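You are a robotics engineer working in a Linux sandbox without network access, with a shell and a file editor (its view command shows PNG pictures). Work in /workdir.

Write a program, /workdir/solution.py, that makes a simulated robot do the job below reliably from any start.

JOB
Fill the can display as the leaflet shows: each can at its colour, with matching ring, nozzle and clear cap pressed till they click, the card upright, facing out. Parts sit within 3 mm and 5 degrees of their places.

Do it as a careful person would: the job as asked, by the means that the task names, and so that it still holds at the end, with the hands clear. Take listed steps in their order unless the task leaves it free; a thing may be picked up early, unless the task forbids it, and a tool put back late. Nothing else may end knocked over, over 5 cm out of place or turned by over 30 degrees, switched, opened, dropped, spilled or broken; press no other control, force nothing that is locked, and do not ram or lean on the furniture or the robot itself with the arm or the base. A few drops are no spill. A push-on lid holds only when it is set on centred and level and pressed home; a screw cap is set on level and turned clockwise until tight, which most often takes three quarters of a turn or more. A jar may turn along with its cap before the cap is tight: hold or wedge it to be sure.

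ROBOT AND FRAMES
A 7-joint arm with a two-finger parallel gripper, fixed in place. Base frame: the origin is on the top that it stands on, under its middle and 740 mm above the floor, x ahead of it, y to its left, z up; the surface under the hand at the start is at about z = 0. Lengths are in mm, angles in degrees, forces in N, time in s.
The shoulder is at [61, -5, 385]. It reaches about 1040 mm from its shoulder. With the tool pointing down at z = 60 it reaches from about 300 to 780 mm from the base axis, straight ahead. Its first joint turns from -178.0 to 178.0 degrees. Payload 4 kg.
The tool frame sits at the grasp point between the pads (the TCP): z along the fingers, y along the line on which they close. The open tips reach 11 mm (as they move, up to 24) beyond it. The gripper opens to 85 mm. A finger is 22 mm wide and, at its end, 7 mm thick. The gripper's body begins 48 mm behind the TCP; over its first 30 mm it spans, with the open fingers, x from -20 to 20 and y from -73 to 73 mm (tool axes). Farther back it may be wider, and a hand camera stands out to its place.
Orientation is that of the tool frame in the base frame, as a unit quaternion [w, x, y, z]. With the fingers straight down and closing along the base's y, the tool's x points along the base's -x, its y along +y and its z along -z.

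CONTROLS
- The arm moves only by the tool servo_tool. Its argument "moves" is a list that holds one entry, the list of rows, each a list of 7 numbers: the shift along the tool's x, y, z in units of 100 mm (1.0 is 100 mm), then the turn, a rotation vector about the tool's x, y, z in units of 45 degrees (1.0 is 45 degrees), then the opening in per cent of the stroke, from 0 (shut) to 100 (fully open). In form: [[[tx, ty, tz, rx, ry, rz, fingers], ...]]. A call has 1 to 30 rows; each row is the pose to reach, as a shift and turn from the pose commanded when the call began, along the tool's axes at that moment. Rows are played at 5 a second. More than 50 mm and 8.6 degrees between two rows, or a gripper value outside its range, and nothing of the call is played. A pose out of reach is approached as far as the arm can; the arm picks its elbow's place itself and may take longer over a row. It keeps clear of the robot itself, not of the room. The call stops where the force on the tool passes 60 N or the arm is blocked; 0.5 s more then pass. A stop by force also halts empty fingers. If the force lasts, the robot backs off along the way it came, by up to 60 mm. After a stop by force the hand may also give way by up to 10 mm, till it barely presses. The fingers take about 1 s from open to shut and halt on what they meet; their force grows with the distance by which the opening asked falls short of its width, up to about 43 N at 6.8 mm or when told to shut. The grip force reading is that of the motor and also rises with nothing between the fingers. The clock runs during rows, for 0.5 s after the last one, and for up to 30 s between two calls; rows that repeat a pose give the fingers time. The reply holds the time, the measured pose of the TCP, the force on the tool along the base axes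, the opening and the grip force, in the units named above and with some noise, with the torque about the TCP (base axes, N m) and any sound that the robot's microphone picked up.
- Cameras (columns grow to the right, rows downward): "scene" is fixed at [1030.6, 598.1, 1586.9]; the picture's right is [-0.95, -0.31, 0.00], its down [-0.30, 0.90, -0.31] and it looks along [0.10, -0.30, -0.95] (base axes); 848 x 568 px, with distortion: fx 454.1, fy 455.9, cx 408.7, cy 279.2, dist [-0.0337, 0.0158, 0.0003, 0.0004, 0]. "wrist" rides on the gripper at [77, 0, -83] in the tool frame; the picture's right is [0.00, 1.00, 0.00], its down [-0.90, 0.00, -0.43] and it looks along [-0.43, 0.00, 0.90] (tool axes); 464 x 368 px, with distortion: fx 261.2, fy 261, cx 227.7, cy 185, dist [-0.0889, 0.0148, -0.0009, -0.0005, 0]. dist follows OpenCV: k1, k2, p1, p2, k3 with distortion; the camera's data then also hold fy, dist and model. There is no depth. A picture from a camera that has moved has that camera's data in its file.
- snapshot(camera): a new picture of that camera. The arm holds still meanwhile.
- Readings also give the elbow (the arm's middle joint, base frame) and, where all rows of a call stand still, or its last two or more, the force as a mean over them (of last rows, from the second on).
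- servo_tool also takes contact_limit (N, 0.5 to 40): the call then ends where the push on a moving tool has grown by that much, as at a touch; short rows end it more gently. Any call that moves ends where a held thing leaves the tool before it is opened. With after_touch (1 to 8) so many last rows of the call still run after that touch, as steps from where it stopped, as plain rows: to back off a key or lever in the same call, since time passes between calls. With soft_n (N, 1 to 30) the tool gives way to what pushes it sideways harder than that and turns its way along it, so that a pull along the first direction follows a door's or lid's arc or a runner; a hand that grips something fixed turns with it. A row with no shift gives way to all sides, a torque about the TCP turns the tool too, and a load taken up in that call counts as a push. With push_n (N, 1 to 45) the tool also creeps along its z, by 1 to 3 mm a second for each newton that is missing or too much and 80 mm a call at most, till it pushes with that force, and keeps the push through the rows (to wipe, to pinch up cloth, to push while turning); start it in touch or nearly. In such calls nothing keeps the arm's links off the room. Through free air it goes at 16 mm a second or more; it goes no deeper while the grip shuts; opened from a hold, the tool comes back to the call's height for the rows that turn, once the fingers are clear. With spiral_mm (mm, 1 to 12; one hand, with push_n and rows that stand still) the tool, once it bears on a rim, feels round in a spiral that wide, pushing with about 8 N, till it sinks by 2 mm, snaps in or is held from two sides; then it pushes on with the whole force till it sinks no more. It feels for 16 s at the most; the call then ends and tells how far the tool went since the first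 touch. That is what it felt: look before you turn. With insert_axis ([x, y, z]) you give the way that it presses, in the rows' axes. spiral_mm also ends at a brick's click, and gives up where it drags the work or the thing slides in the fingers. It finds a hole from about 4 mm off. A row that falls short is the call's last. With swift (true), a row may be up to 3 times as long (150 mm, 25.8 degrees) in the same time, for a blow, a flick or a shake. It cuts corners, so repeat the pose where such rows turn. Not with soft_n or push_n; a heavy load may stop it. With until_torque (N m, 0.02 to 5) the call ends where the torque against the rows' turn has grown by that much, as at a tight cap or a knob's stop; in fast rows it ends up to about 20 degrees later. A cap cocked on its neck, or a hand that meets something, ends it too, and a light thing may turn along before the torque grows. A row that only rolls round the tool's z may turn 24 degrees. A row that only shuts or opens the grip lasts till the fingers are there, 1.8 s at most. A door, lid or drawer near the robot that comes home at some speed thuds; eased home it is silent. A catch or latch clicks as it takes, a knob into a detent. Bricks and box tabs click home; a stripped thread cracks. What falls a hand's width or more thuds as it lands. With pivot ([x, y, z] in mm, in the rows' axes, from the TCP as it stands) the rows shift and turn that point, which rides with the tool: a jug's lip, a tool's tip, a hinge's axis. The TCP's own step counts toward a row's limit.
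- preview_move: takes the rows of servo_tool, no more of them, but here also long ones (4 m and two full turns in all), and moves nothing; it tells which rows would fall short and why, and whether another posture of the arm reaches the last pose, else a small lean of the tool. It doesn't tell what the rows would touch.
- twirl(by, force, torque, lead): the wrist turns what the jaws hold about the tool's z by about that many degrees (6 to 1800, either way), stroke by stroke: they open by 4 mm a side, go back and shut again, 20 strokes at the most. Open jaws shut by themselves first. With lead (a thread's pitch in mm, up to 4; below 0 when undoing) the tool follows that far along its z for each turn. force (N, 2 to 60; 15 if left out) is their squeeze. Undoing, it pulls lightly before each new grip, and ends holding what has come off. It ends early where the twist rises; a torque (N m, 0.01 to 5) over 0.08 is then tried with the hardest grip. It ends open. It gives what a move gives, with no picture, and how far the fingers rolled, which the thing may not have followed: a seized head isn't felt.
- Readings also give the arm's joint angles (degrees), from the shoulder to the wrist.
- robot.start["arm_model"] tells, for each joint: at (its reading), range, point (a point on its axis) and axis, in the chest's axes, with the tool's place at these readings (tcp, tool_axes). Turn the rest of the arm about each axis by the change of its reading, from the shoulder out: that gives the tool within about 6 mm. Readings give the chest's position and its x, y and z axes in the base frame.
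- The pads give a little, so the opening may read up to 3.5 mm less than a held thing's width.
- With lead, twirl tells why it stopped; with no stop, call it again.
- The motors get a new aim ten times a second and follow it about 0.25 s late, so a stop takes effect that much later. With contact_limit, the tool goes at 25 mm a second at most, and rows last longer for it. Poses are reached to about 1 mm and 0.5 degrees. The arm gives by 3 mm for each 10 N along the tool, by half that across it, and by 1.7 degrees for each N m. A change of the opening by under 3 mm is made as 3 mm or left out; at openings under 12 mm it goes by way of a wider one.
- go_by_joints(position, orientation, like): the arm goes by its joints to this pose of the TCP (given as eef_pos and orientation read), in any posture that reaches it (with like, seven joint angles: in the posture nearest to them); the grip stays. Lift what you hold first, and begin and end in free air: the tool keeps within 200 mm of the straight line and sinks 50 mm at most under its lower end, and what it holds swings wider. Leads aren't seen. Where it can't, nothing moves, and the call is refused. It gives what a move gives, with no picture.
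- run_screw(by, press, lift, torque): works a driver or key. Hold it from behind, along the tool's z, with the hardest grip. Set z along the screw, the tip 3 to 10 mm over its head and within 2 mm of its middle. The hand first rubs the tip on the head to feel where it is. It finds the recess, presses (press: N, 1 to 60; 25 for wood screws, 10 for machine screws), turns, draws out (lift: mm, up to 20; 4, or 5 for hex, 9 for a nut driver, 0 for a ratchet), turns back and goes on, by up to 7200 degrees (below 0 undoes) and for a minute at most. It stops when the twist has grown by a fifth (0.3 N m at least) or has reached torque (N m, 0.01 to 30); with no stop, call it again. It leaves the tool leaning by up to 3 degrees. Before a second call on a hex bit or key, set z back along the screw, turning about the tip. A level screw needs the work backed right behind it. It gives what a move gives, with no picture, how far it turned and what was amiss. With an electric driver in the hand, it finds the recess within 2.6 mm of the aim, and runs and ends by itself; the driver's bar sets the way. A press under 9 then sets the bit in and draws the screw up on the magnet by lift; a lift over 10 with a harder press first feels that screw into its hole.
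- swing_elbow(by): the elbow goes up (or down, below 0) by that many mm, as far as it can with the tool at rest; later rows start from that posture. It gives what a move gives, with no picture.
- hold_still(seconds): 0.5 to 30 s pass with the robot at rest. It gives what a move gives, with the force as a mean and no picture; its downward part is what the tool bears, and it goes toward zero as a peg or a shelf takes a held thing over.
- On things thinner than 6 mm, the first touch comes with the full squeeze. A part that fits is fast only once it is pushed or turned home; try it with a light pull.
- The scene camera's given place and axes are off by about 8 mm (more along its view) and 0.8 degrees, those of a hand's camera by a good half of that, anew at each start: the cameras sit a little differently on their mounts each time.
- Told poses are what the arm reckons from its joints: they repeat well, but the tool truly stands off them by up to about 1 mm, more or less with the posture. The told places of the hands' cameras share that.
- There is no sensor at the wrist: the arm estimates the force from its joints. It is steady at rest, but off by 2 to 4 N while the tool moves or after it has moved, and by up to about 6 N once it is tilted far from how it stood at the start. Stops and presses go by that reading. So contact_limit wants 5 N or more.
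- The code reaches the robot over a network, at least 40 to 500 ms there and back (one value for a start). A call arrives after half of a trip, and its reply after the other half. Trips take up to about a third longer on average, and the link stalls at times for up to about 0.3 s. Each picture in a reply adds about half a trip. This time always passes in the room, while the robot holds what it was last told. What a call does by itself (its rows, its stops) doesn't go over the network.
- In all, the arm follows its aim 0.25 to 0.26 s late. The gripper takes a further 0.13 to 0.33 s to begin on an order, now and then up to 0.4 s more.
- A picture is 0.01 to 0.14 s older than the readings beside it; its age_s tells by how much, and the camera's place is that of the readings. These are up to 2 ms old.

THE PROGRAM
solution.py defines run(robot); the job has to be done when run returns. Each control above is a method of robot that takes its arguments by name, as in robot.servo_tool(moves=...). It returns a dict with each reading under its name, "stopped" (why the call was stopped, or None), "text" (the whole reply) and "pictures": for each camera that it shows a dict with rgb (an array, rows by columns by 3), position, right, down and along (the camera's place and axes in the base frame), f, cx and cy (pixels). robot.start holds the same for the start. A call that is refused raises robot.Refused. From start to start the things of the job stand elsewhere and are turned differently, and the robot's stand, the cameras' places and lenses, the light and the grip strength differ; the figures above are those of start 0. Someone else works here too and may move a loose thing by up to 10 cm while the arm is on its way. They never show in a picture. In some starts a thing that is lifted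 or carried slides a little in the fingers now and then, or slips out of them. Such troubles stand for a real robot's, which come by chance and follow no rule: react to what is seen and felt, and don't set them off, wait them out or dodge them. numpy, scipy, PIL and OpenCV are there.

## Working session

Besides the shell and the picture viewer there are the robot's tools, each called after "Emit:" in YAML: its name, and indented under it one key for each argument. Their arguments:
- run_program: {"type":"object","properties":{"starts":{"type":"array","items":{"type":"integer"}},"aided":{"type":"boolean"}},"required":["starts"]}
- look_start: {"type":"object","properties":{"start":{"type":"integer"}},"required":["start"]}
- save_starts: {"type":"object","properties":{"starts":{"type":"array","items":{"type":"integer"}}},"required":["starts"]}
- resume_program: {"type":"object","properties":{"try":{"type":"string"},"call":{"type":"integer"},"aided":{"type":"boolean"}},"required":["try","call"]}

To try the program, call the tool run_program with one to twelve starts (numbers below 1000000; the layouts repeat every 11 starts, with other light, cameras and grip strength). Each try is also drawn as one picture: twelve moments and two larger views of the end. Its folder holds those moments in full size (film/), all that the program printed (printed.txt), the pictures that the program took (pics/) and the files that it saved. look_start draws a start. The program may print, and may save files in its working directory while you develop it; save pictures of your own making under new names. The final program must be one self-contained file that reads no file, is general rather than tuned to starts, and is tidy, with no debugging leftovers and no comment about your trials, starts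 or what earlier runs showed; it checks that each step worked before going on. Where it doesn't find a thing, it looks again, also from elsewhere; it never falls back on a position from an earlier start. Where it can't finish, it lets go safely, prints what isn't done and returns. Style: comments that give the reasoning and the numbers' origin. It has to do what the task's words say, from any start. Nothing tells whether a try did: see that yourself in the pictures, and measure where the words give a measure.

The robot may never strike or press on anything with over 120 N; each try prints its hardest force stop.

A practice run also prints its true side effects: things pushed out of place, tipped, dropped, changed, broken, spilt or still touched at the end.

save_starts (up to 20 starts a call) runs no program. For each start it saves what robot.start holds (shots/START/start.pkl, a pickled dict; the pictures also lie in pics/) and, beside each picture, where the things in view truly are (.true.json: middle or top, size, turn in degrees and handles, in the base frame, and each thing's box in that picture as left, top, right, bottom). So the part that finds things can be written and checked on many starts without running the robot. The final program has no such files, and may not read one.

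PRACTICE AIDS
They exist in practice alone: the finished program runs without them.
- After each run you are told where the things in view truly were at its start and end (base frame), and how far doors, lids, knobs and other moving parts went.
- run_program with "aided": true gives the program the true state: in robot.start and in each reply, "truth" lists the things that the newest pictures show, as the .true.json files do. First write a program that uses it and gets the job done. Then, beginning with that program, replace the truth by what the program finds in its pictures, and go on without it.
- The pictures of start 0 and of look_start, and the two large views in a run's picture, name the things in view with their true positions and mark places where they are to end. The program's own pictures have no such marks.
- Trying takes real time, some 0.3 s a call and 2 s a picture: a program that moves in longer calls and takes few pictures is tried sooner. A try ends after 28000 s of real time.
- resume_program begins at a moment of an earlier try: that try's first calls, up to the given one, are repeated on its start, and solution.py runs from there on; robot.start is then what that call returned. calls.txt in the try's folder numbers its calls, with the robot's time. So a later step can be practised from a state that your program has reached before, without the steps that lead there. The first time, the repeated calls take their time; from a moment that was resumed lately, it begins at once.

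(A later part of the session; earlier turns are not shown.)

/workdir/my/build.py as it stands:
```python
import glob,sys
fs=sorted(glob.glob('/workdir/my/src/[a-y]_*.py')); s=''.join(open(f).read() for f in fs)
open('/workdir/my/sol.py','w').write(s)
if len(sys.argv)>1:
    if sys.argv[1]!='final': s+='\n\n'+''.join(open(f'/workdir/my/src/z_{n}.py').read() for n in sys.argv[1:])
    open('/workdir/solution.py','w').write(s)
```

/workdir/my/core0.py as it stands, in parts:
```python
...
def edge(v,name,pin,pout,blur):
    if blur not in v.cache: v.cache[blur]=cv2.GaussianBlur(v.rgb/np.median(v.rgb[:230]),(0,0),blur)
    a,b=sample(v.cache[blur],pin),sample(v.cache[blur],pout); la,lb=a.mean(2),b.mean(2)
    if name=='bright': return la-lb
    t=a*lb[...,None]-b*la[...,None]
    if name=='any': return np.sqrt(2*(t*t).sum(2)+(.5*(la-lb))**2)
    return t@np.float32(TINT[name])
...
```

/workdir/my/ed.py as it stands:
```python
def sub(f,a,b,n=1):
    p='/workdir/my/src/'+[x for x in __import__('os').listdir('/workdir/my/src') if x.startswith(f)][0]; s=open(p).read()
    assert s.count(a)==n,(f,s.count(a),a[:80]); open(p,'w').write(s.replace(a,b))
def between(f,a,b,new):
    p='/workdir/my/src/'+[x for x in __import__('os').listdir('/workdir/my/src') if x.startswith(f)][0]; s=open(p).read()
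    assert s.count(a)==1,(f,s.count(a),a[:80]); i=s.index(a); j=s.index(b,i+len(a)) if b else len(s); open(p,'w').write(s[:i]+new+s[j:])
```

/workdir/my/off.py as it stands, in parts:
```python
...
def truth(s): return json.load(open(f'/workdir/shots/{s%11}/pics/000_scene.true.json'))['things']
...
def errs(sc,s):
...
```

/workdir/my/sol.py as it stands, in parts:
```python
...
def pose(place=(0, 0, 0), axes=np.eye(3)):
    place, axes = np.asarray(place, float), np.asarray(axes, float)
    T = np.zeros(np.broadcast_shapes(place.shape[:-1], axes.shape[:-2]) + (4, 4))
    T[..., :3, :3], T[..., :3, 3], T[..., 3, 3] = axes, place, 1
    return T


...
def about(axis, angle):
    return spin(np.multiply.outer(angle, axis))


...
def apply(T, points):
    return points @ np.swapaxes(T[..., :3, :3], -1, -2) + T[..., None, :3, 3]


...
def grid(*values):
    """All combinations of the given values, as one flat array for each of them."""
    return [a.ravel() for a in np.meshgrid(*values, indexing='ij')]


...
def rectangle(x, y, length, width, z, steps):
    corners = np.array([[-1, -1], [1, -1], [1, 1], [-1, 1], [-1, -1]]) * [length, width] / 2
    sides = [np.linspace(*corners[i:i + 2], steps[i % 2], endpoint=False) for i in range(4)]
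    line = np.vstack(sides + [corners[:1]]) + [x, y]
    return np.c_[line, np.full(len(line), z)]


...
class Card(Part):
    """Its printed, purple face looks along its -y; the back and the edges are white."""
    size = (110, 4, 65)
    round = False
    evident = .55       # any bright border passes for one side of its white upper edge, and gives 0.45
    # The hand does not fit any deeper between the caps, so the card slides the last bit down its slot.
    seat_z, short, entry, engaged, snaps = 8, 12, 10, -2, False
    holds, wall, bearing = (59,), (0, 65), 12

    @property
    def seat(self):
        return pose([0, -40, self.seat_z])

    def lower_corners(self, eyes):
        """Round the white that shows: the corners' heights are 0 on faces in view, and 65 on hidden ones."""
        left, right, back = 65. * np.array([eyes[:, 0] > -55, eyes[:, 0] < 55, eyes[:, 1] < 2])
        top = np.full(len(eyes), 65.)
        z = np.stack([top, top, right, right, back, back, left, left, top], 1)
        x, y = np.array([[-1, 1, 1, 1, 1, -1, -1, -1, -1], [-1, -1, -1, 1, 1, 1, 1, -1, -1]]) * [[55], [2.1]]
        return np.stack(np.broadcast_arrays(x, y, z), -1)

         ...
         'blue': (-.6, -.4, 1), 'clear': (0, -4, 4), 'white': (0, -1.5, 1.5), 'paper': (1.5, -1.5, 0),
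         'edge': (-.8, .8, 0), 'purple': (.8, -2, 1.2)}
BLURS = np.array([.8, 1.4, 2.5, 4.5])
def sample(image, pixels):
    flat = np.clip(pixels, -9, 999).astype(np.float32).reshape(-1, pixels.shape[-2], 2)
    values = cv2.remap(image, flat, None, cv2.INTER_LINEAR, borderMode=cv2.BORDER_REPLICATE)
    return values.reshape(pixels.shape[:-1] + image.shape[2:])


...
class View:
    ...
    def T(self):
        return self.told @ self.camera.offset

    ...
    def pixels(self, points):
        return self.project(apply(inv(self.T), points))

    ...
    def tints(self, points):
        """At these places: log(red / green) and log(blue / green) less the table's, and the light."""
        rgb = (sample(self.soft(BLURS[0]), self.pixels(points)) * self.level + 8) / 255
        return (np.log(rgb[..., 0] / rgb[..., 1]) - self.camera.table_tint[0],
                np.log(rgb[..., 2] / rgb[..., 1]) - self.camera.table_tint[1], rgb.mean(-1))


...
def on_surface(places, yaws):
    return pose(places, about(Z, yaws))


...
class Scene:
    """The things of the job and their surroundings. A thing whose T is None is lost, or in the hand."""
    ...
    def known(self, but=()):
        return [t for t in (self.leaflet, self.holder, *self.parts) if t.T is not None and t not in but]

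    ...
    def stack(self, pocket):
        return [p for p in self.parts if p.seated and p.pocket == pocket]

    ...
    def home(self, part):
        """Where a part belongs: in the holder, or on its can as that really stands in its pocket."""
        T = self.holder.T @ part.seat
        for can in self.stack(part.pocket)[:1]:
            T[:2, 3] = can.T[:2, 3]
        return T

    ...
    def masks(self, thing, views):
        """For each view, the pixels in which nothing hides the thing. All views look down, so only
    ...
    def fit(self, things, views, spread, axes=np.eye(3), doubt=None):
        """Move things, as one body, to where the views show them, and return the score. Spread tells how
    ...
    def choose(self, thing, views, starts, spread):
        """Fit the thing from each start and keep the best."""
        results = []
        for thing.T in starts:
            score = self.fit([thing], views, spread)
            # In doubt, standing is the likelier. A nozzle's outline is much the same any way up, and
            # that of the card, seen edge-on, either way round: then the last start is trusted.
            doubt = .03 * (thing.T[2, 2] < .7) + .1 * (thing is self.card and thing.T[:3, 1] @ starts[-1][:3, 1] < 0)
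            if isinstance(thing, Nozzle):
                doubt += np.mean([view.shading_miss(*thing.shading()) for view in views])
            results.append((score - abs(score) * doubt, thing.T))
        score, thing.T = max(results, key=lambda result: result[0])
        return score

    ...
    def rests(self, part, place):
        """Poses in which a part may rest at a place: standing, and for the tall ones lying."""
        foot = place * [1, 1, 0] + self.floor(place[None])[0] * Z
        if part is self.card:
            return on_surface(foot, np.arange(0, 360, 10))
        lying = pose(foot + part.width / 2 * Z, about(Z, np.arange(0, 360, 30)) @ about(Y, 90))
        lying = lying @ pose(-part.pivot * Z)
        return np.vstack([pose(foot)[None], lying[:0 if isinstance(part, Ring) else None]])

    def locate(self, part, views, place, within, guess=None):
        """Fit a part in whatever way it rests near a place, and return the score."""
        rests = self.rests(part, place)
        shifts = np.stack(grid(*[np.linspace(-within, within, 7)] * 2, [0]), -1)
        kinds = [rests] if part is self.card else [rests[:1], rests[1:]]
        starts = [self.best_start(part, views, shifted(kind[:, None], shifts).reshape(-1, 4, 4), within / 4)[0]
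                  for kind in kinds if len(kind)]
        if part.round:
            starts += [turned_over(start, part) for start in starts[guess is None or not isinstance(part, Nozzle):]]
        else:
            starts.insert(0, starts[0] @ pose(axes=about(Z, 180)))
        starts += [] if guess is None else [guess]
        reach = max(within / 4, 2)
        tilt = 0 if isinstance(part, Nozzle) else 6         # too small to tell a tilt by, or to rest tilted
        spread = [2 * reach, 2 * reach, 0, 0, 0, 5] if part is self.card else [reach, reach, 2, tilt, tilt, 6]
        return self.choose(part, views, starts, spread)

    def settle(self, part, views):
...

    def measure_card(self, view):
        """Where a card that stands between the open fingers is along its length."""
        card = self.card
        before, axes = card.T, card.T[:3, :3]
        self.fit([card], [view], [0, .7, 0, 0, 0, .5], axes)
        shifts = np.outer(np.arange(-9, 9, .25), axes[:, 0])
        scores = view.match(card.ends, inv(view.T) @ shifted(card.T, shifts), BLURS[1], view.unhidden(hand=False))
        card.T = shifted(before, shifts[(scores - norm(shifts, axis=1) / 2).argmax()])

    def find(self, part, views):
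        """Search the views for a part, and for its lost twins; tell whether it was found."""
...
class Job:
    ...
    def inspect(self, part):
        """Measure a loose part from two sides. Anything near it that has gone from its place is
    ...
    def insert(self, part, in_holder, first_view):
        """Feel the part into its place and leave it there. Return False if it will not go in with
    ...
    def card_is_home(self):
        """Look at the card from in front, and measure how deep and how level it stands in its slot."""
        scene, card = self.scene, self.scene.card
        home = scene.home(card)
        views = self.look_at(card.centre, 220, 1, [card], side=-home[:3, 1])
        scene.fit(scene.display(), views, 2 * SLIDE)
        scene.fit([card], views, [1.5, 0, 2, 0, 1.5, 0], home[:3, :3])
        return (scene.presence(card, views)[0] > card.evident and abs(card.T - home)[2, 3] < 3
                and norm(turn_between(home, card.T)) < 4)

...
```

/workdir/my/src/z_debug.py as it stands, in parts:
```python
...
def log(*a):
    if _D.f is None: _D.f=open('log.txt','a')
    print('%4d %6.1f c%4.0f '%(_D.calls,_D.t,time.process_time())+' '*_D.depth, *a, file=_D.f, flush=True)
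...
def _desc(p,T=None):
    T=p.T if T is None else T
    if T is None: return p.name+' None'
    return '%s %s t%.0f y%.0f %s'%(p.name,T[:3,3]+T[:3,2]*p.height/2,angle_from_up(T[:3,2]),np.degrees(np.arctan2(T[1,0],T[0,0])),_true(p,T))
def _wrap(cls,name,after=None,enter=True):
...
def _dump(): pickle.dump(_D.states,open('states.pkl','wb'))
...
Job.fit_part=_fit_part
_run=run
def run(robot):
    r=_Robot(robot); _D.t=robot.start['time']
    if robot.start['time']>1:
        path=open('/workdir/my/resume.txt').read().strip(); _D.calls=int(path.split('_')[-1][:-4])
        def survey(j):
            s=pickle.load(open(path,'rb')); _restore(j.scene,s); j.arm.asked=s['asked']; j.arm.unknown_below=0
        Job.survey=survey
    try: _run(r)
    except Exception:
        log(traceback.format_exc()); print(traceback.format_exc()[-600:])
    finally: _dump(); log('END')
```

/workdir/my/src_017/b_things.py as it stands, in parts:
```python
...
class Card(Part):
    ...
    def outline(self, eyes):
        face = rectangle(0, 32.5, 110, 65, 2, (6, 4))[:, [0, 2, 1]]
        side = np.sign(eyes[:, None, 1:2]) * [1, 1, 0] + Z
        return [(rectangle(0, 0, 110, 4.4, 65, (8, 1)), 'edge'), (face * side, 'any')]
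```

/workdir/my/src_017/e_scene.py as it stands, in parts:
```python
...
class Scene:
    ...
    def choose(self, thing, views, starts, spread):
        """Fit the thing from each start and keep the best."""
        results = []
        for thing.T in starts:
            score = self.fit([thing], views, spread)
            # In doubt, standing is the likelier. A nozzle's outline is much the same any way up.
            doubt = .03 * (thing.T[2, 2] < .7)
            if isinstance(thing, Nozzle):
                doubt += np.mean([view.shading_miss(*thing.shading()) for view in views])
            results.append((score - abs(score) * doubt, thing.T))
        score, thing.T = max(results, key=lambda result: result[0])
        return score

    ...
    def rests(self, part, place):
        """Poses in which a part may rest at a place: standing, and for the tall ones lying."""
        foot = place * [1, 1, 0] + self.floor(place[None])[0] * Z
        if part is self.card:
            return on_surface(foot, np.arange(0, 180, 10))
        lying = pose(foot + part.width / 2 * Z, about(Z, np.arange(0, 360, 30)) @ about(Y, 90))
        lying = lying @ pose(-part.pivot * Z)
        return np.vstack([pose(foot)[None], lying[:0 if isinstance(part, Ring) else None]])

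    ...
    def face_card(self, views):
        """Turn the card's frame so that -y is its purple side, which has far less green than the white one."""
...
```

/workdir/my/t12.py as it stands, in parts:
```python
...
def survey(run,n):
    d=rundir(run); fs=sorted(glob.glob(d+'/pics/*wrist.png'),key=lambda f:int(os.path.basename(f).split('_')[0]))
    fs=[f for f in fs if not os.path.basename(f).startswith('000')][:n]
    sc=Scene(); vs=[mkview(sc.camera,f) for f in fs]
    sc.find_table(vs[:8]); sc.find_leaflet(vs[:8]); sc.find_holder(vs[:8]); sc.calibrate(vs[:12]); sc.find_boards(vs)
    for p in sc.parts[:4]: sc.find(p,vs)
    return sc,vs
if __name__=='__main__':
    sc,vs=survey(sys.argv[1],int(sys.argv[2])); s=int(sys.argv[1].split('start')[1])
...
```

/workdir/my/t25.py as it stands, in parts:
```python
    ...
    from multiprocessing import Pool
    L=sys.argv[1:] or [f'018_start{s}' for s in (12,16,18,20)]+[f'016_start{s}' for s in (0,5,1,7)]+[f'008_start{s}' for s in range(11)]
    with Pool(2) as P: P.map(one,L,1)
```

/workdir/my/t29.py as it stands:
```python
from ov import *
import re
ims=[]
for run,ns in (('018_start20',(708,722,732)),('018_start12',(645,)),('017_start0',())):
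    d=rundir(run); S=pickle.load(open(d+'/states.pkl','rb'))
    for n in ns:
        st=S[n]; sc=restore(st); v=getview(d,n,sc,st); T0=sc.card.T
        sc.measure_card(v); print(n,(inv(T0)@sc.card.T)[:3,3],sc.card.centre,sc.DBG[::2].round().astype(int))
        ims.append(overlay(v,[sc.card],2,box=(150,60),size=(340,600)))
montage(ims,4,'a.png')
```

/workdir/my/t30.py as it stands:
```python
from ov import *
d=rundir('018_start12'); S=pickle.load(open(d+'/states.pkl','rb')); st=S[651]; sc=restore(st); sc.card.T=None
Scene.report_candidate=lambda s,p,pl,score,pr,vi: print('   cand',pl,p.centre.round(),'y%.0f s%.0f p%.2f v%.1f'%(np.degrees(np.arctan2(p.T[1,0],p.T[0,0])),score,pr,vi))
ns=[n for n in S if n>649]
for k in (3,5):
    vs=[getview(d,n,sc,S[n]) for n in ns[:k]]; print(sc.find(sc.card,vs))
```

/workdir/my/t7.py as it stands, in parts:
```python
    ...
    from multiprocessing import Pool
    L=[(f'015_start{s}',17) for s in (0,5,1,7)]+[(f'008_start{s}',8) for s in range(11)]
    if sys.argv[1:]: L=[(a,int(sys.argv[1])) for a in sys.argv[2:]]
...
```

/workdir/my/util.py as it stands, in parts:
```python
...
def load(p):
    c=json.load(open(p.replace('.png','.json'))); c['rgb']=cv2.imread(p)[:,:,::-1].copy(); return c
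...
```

View /workdir/my/b.png

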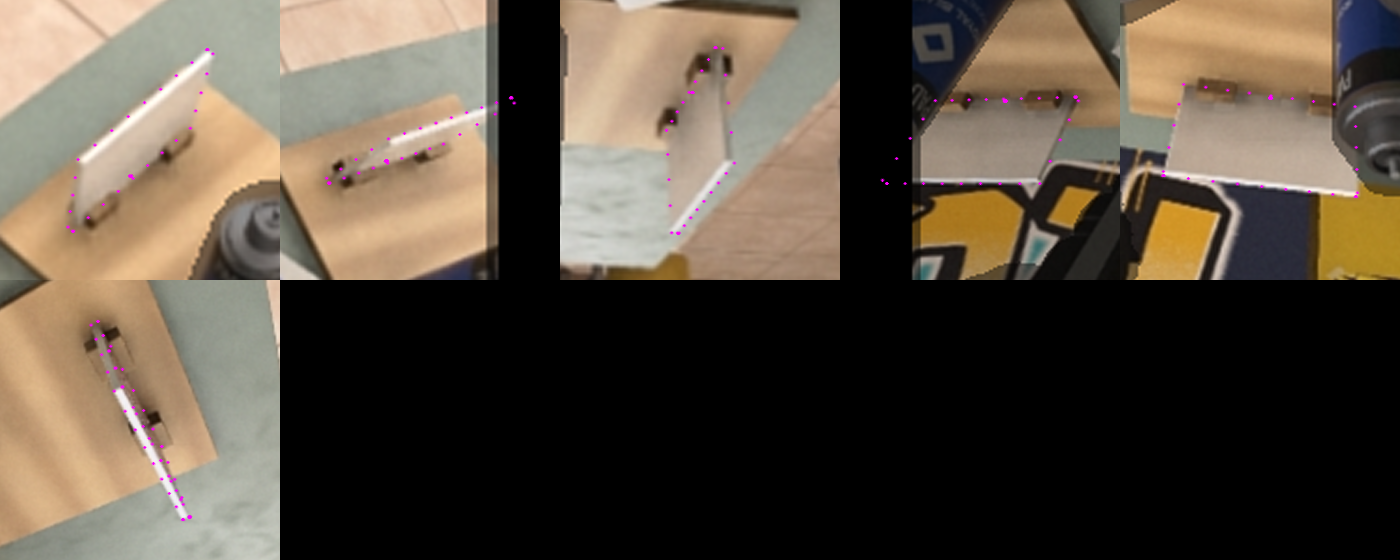

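```bash
cd /workdir/my; cat > e1.py <<'E'
from ed import *
between('b_', "    def lower_corners(self, eyes):", None, '''    def corners(self, eyes):
        """Round its silhouette: the corners are low on faces in view, and at the top on hidden ones."""
        left, right, face = 65. * np.array([eyes[:, 0] > -55, eyes[:, 0] < 55, abs(eyes[:, 1]) < 2])
        top = np.full(len(eyes), 65.)
        z = np.stack([top, top, right, right, face, face, left, left, top], 1)
        x, y = np.array([[-1, 1, 1, 1, 1, -1, -1, -1, -1], [-1, -1, -1, 1, 1, 1, 1, -1, -1]]) * [[55], [2.1]]
        return np.stack(np.broadcast_arrays(x, y, z), -1)

    def outline(self, eyes):
        corners = self.corners(eyes) * (np.sign(eyes[:, None, 1:2]) * Y + X + Z)
        sides = [np.linspace(corners[:, i], corners[:, i + 1], steps, endpoint=False, axis=1)
                 for i, steps in enumerate((6, 4, 1, 4, 6, 4, 1, 4))]
        return [(rectangle(0, 0, 110, 4.4, 65, (8, 1)), 'edge'), (np.hstack(sides + [corners[:, -1:]]), 'any')]

    marks = outline

    def ends(self, eyes):
        """The short edges: seen edge-on, they alone tell where it is along its length. An end face in
        shade shows only by its upper edge, one in the light only by its lower edge."""
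        lower = [self.corners(eyes)[:, i:i + 2] for i in (2, 6)]
        return [(line, 'edge') for line in lower + [line * [1, 1, 0] + 65 * Z for line in lower]]
''')
sub('d_', ", 'purple': (.8, -2, 1.2)}", "}")
sub('e_', "return on_surface(foot, np.arange(0, 360, 10))", "return on_surface(foot, np.arange(0, 180, 10))")
sub('e_', "        else:\n            starts.insert(0, starts[0] @ pose(axes=about(Z, 180)))\n", "")
sub('e_', """            # In doubt, standing is the likelier. A nozzle's outline is much the same any way up, and
            # that of the card, seen edge-on, either way round: then the last start is trusted.
            doubt = .03 * (thing.T[2, 2] < .7) + .1 * (thing is self.card and thing.T[:3, 1] @ starts[-1][:3, 1] < 0)
""", """            # In doubt, standing is the likelier. A nozzle's outline is much the same any way up.
            doubt = .03 * (thing.T[2, 2] < .7)
""")
sub('e_', "        return self.choose(part, views, starts, spread)\n", """        score = self.choose(part, views, starts, spread)
        if part is self.card:
            self.face_card(views, guess)
        return score
""")
sub('e_', "    def measure_card(self, view):", '''    def face_card(self, views, guess):
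        """Turn the card's frame so that -y is its purple side, which has far less green than the white
        one. The guess counts a fifth of a good view, and so decides where all are edge-on."""
        card = self.card
        points = apply(card.T, np.stack(grid(np.linspace(-40, 40, 9), [0], [25, 35, 45]), -1))
        votes = 0 if guess is None else -.002 * card.T[:3, 1] @ guess[:3, 1]
        for view, mask in zip(views, self.masks(card, views)):
            red, blue, _ = view.tints(points)
            shows, eye = sample(mask, view.pixels(points)), apply(inv(card.T), view.T[None, :3, 3])[0]
            if abs(eye[1]) > .15 * norm(eye):
                votes += (shows * np.clip(red + blue - .3, -.15, .15)).sum() * eye[1] / norm(eye) ** 2
        if votes > 0:
            card.T = card.T @ pose(axes=about(Z, 180))

    def measure_card(self, view):''')
sub('b_', "    evident = .55       # any bright border passes for one side of its white upper edge, and gives 0.45", "    evident = .6        # any bright border passes for one side of its white upper edge, and gives 0.5")
sub('h_', """        scene.fit([card], views, [1.5, 0, 2, 0, 1.5, 0], home[:3, :3])
""", """        scene.fit([card], views, [1.5, 0, 2, 0, 1.5, 0], home[:3, :3])
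        scene.face_card(views, home)
""")
E
python e1.py; cat > t31.py <<'E'
from t12 import *
def one(a):
    run,n=a; s=int(run.split('start')[1]); f=f'sv_{run}.pkl'
    if os.path.exists(f): sc,vs=pickle.load(open(f,'rb'))
    else:
        sc,vs=survey(run,n)
        for v in vs: v.blurred={}
        pickle.dump((sc,vs),open(f,'wb'))
    out=[]; t=truth(s)[5]
    Scene.report_candidate=lambda s,p,pl,score,pr,vi: out.append('%.0f:%.2f'%(norm(p.centre-t['centre']),pr))
    sc.find(sc.card,vs)
    print(run,out,[e for e in errs(sc,s) if 'card' in e],flush=True)
if __name__=='__main__':
    from multiprocessing import Pool
    L=[(f'015_start{s}',17) for s in (0,5,1,7)]+[(f'008_start{s}',8) for s in range(11)]+[(f'018_start{s}',14) for s in (12,18,20)]
    with Pool(2) as P: P.map(one,L,1)
E
python t31.py; python t30.py
```

```text
015_start5 ['1:0.77', '23:0.58', '608:0.33', '673:0.29', '320:0.26'] []
015_start0 ['1:0.95', '5:0.89', '633:0.20', '667:0.13', '630:0.16'] []
015_start1 ['1:0.90', '278:0.31', '32:0.65', '1:0.90', '444:0.27'] []
015_start7 ['1:0.95', '1:0.95', '517:0.36', '403:0.45', '528:0.34'] []
008_start1 ['1:0.85', '33:0.69', '391:0.33', '588:0.36', '692:0.10'] []
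008_start0 ['2:0.93', '34:0.72', '689:0.13', '616:0.17', '590:0.24'] []
008_start2 ['3:0.82', '3:0.83', '943:0.26', '905:0.23'] []
008_start3 ['3:0.92', '3:0.91', '454:0.35', '701:0.38', '506:0.41'] ['card [ 1.   2.9 -0.5] dt0 dy0']
008_start4 ['2:0.89', '2:0.89', '435:0.33', '611:0.40', '667:0.13'] []
008_start5 ['2:0.90', '33:0.71', '645:0.35', '644:0.22', '611:0.37'] []
008_start6 ['1:0.95', '506:0.34'] []
008_start7 ['1:0.94', '6:0.94', '619:0.21', '697:0.24'] []
008_start9 ['1:0.92', '1:0.92', '457:0.45', '628:0.42', '497:0.41'] []
008_start8 ['1:0.90', '443:0.27', '593:0.40', '538:0.35', '591:0.50'] []
008_start10 ['1:0.91', '1:0.91', '268:0.47', '218:0.45', '222:0.48'] []
018_start12 ['1:0.85', '32:0.55', '1:0.83', '366:0.28', '277:0.23'] []
018_start18 ['1:0.93', '32:0.62', '7:0.88', '148:0.39', '644:0.21'] []
018_start20 ['1:0.84', '32:0.65', '911:0.19', '972:0.34', '960:0.29'] []
   cand [343. 416.  71.] [330. 419.  32.] y-123 s1735 p0.62 v3.0
   cand [301. 368.  71.] [330. 419.  33.] y-123 s1735 p0.62 v3.0
   cand [370. 464.  71.] [330. 419.  33.] y-123 s1735 p0.62 v3.0
True
   cand [340. 416.  71.] [330. 419.  32.] y-123 s2306 p0.61 v4.0
   cand [370. 467.  71.] [330. 419.  32.] y-123 s2147 p0.62 v4.0
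   cand [301. 368.  71.] [330. 419.  32.] y-123 s2307 p0.61 v4.0
   cand [316. 449.  71.] [330. 419.  33.] y-123 s2307 p0.61 v4.0
True
```

```bash
cd /workdir/my; cat > e1.py <<'E'
from ed import *
sub('b_', """        corners = self.corners(eyes) * (np.sign(eyes[:, None, 1:2]) * Y + X + Z)
""", """        side = np.sign(eyes[:, None, 1:2])
        corners, top = self.corners(eyes) * (side * Y + X + Z), rectangle(0, 0, 110, 4.4, 65, (8, 1)) * (side * (X + Y) + Z)
""")
sub('b_', """        return [(rectangle(0, 0, 110, 4.4, 65, (8, 1)), 'edge'), (np.hstack(sides + [corners[:, -1:]]), 'any')]
""", """        # The upper edge is brighter than all behind it, but not always than the face in front of it.
        return [(top[:, :9], 'edge'), (top[:, 8:], 'any'), (np.hstack(sides + [corners[:, -1:]]), 'any')]
""")
E
python e1.py; python t31.py; python t30.py | head -3; python t29.py | cut -c1-50
```

```text
015_start5 ['1:0.91', '24:0.70', '603:0.43', '642:0.34', '317:0.48'] []
015_start0 ['1:0.96', '20:0.74', '580:0.32', '670:0.21', '630:0.20'] []
015_start1 ['1:0.91', '289:0.51', '40:0.59', '1:0.91', '424:0.57'] []
015_start7 ['1:0.95', '1:0.95', '473:0.50', '386:0.38', '528:0.53'] []
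008_start1 ['1:0.87', '33:0.72', '416:0.43', '585:0.41', '679:0.15'] []
008_start0 ['2:0.95', '34:0.74', '675:0.17', '600:0.29', '579:0.41'] []
008_start2 ['3:0.87', '3:0.87', '899:0.33', '899:0.33'] []
008_start3 ['3:0.92', '11:0.82', '451:0.46', '676:0.47', '494:0.47'] []
008_start4 ['2:0.91', '2:0.90', '439:0.54', '613:0.57', '627:0.22'] []
008_start5 ['2:0.92', '29:0.77', '647:0.53', '697:0.22', '603:0.54'] []
008_start6 ['1:0.95', '510:0.67'] []
008_start7 ['1:0.94', '27:0.75', '612:0.30', '700:0.32'] []
008_start8 ['1:0.92', '468:0.42', '597:0.60', '553:0.59', '595:0.64'] []
008_start9 ['1:0.94', '16:0.81', '464:0.51', '615:0.58', '507:0.52'] []
008_start10 ['1:0.94', '1:0.94', '273:0.56', '218:0.84', '215:0.84'] []
018_start12 ['1:0.87', '44:0.56', '22:0.66', '366:0.42', '276:0.49'] []
018_start18 ['1:0.93', '37:0.64', '7:0.89', '142:0.32', '645:0.30'] []
018_start20 ['1:0.93', '44:0.67', '904:0.35', '984:0.44', '936:0.43'] []
   cand [343. 416.  71.] [330. 419.  32.] y-123 s2374 p1.00 v3.0
   cand [301. 368.  71.] [330. 419.  33.] y-123 s2374 p1.00 v3.0
   cand [370. 464.  71.] [330. 420.  32.] y-123 s2372 p1.00 v3.0Traceback (most recent call last):
  File "/workdir/my/t29.py", line 8, in <module>
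    sc.measure_card(v); print(n,(inv(T0)@sc.card.T)[:3,3],sc.card.centre,sc.DBG[::2].round().astype(int))
                                                                         ^^^^^^
AttributeError: 'Scene' object has no attribute 'DBG'
```

```bash
cd /workdir/my; cat > e1.py <<'E'
from ed import *
sub('b_', "    evident = .6        # any bright border passes for one side of its white upper edge, and gives 0.5", "    evident = .75       # any bright border passes for its upper edge, and gives up to 0.65")
sub('z_', "_MAXT=5\n", "_MAXT=12\n_MODE=open('/workdir/my/mode.txt').read().split()\n")
sub('z_', "_run=run\n", """def _report(j):
    for p in j.scene.known([j.scene.leaflet]): log('SURVEY',_desc(p))
    log('SURVEY lost',[p.name for p in j.scene.parts if p.T is None])
_wrap(Job,'survey',lambda j,r:_report(j),False)
if 'survey' in _MODE:
    def _fill(j):
        j.survey(); _dump()
        for p in j.scene.parts[3:]:
            try: j.inspect(p)
            except Trouble: pass
    Job.fill=_fill
_run=run
""")
sub('z_', "print(traceback.format_exc()[-600:])", "print(traceback.format_exc()[-200:])")
E
python e1.py; echo survey > mode.txt; python build.py debug; python dry.py 3 2>&1 | tail -5
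```

```text
the card could not be brought to its place; trying again
the card could not be brought to its place; trying again
the card could not be brought to its place; trying again
the card could not be brought to its place; trying again
```

```bash
cd /workdir/my; cat dry.py
```

```text
# dry run of the motion logic with a kinematic robot and perfect sight: python dry.py layouts...
from off import *
import sol,pickle,traceback
class Fake:
    class Refused(Exception): pass
    def __init__(s):
        s.q=np.array([-16.9,36,0,88,0,56,-15.]); s.T=forward(s.q)[0]; s.op=85.; s.t=0; s.calls=0; s.pics=0; s.start=s.reply(); s.mingap=99; s.arm=None
    def reply(s,stopped=None):
        *xyz,w=Rotation.from_matrix(s.T[:3,:3]).as_quat(); s.calls+=1
        return {'orientation':[w,*xyz],'eef_pos':s.T[:3,3].copy(),'joint angles':s.q.copy(),'opening':s.op,'force':[0,0,0],'stopped':stopped,'time':s.t}
    def go_by_joints(s,position,orientation,like):
        s.t+=2+abs(np.array(like)-s.q).max()/35; s.q=np.array(like); s.T=forward(s.q)[0]; return s.reply()
    def servo_tool(s,moves,**k):
        rows=np.array(moves[0]); assert len(rows)<=30; T0=s.T; last=np.zeros(7); s.t+=len(rows)*.2+.8
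        for r in rows:
            assert norm(r[:3]-last[:3])<=.5 and norm(r[3:6]-last[3:6])*45<=8.6,(r,last); last=r
            s.T=T0@pose(r[:3]*100,spin(r[3:6]*45))
            lo,hi=sol.JOINT_LOW,sol.JOINT_HIGH; sol.JOINT_LOW=np.array([-178,-125,-180,0,-180,-119,-180]); sol.JOINT_HIGH=np.array([178,125,180,146,180,119,180])
            both=postures(s.T); sol.JOINT_LOW,sol.JOINT_HIGH=lo,hi
            d=np.nan_to_num(abs(both-s.q).max(1),nan=999)
            if d.min()>40: print('   servo out of reach',s.T[:3,3],s.q,d.min())
            else: s.q=both[d.argmin()]
        s.op=max(r[6]*.85,s.block)
        return s.reply()
    block=0
    def snapshot(s,camera):
        s.pics+=1; C=s.T@CAMERA
        return {'pictures':{'wrist':dict(rgb=np.full((368,464,3),100,np.uint8),position=C[:3,3],right=C[:3,0],down=C[:3,1],along=C[:3,2],f=261,cx=228,cy=185)}}
def layout(s):
    sc=pickle.load(open(f'/workdir/my/lay{s}.pkl','rb'))
    extra={6:[(195,639,16),(127,694,19.5)],7:[(204,618,16),(118,642,19.5)]}.get(s)
    tr=truth(s)
    for p in sc.parts:
        L=[t for t in tr if t['name'].replace(' pocket','').replace(' colour','').replace('spray ','').replace('clear over','').replace('display ','')==p.name]
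        twins=[q for q in sc.parts if q.name==p.name]
        if len(twins)>1:
            if not extra: continue
            i=twins.index(p); c=L[i]['centre'] if i<3 else extra[p.name=='cap']
            p.T=pose(np.array(c)-p.height/2*Z)
        elif L[0]['tilt']==0 and p.round: p.T=pose(np.array(L[0]['centre'])-p.height/2*Z)
    for p in sc.parts:
        if p.name=='cap' and angle_from_up(p.T[:3,2])<8: p.T=pose(p.centre-p.height/2*Z)
    return sc
def one(s,verbose=False):
    r=Fake(); j=Job(r); sc=layout(s); vars(j.scene).update(vars(sc)); sc=j.scene; arm=j.arm; out=[]; t0=time.time()
    sc.scorer=lambda *a:lambda P,mm:np.ones(len(P)); sc.fit=lambda *a,**k:0; sc.presence=lambda *a:(1,1); sc.locate=lambda *a,**k:0; sc.gone=lambda *a:False; sc.settle=lambda *a:0
    for n in ('upright','face_card'): setattr(sc,n,lambda *a:0)
    def survey(): arm.rise(150); arm.unknown_below=0
    j.survey=survey
    def feel(T):
        arm.follow([shifted(T,6*Z) if arm.load else T],step=4); return bool(arm.load)
    arm.feel=feel; arm.press=lambda f:True
    tk,rl=arm.take,arm.release
    lean=lambda:'%.0f'%angle_from_up(-arm.T[:3,2])
    gap=lambda p:'g%.0f'%arm.clearance(arm.joints[None],None,False,**j.planner.surroundings(p,arm.T@arm.grip))[0]
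    def take(p): r.block=p.width-1; tk(p); out.append(f'[{p.name.replace(" ","")[:1]}{p.name.split()[-1][:3]} L{lean()} h{np.degrees(np.arctan2(arm.T[1,1],arm.T[0,1]))-90:.0f} {gap(p)}')
    def release(*a): p=arm.load; r.block=0; rl(*a); out.append(f'L{lean()} {gap(p)}'+(']' if norm(p.T[:3,3]-sc.home(p)[:3,3])<15 else ' SETDOWN]'))
    arm.take,arm.release=take,release
    import io,contextlib
    b=io.StringIO()
    try:
        with contextlib.redirect_stdout(b): j.fill()
    except Exception as e: out.append('\nFAIL '+(str(e) if isinstance(e,Trouble) else traceback.format_exc()[-700:]))
    print(s,'calls',r.calls,'pics',r.pics,'sim %.0f cpu %.0f'%(r.t,time.time()-t0),' '.join(o for a,b in zip(out[::2],out[1::2]+['']) for o in (a,b) if verbose or 'SETD' in b or 'FAIL' in a+b or 'car' in a or max(int(x.split('L')[1].split()[0]) for x in (a,b))>25 or min(int(x.split(' g')[-1].split()[0].strip(']')) for x in (a,b))<12)[:900],'\n',b.getvalue()[:900],flush=True)
if __name__=='__main__':
    from multiprocessing import Pool
    with Pool(2) as P: P.map(one,[int(a) for a in sys.argv[1:]],1)
```

```bash
cd /workdir/my; sed -i "s/arm.follow(\[shifted(T,6\*Z) if arm.load else T\],step=4)/arm.follow([shifted(T,6*Z) if arm.load and (arm.load.round or T[2,3]<80) else T],step=4)/; s/for n in ('upright','face_card')/for n in ('upright','face_card','measure_card')/" dry.py; python dry.py 3 9 2>&1 | cut -c1-500; python build.py debug
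```

```text
3 calls 311 pics 120 sim 676 cpu 5 [ccap L20 h-165 g4 L20 g25] [ccar L0 h-227 g67 L4 g3] 
 
9 calls 345 pics 127 sim 782 cpu 20 [rcan L30 h-47 g19 L30 g21 SETDOWN] [rcan L40 h-230 g14 L50 g13] [ccar L30 h-225 g56 L30 g55 SETDOWN] [ccar L0 h-110 g24 L4 g4] 
 
```

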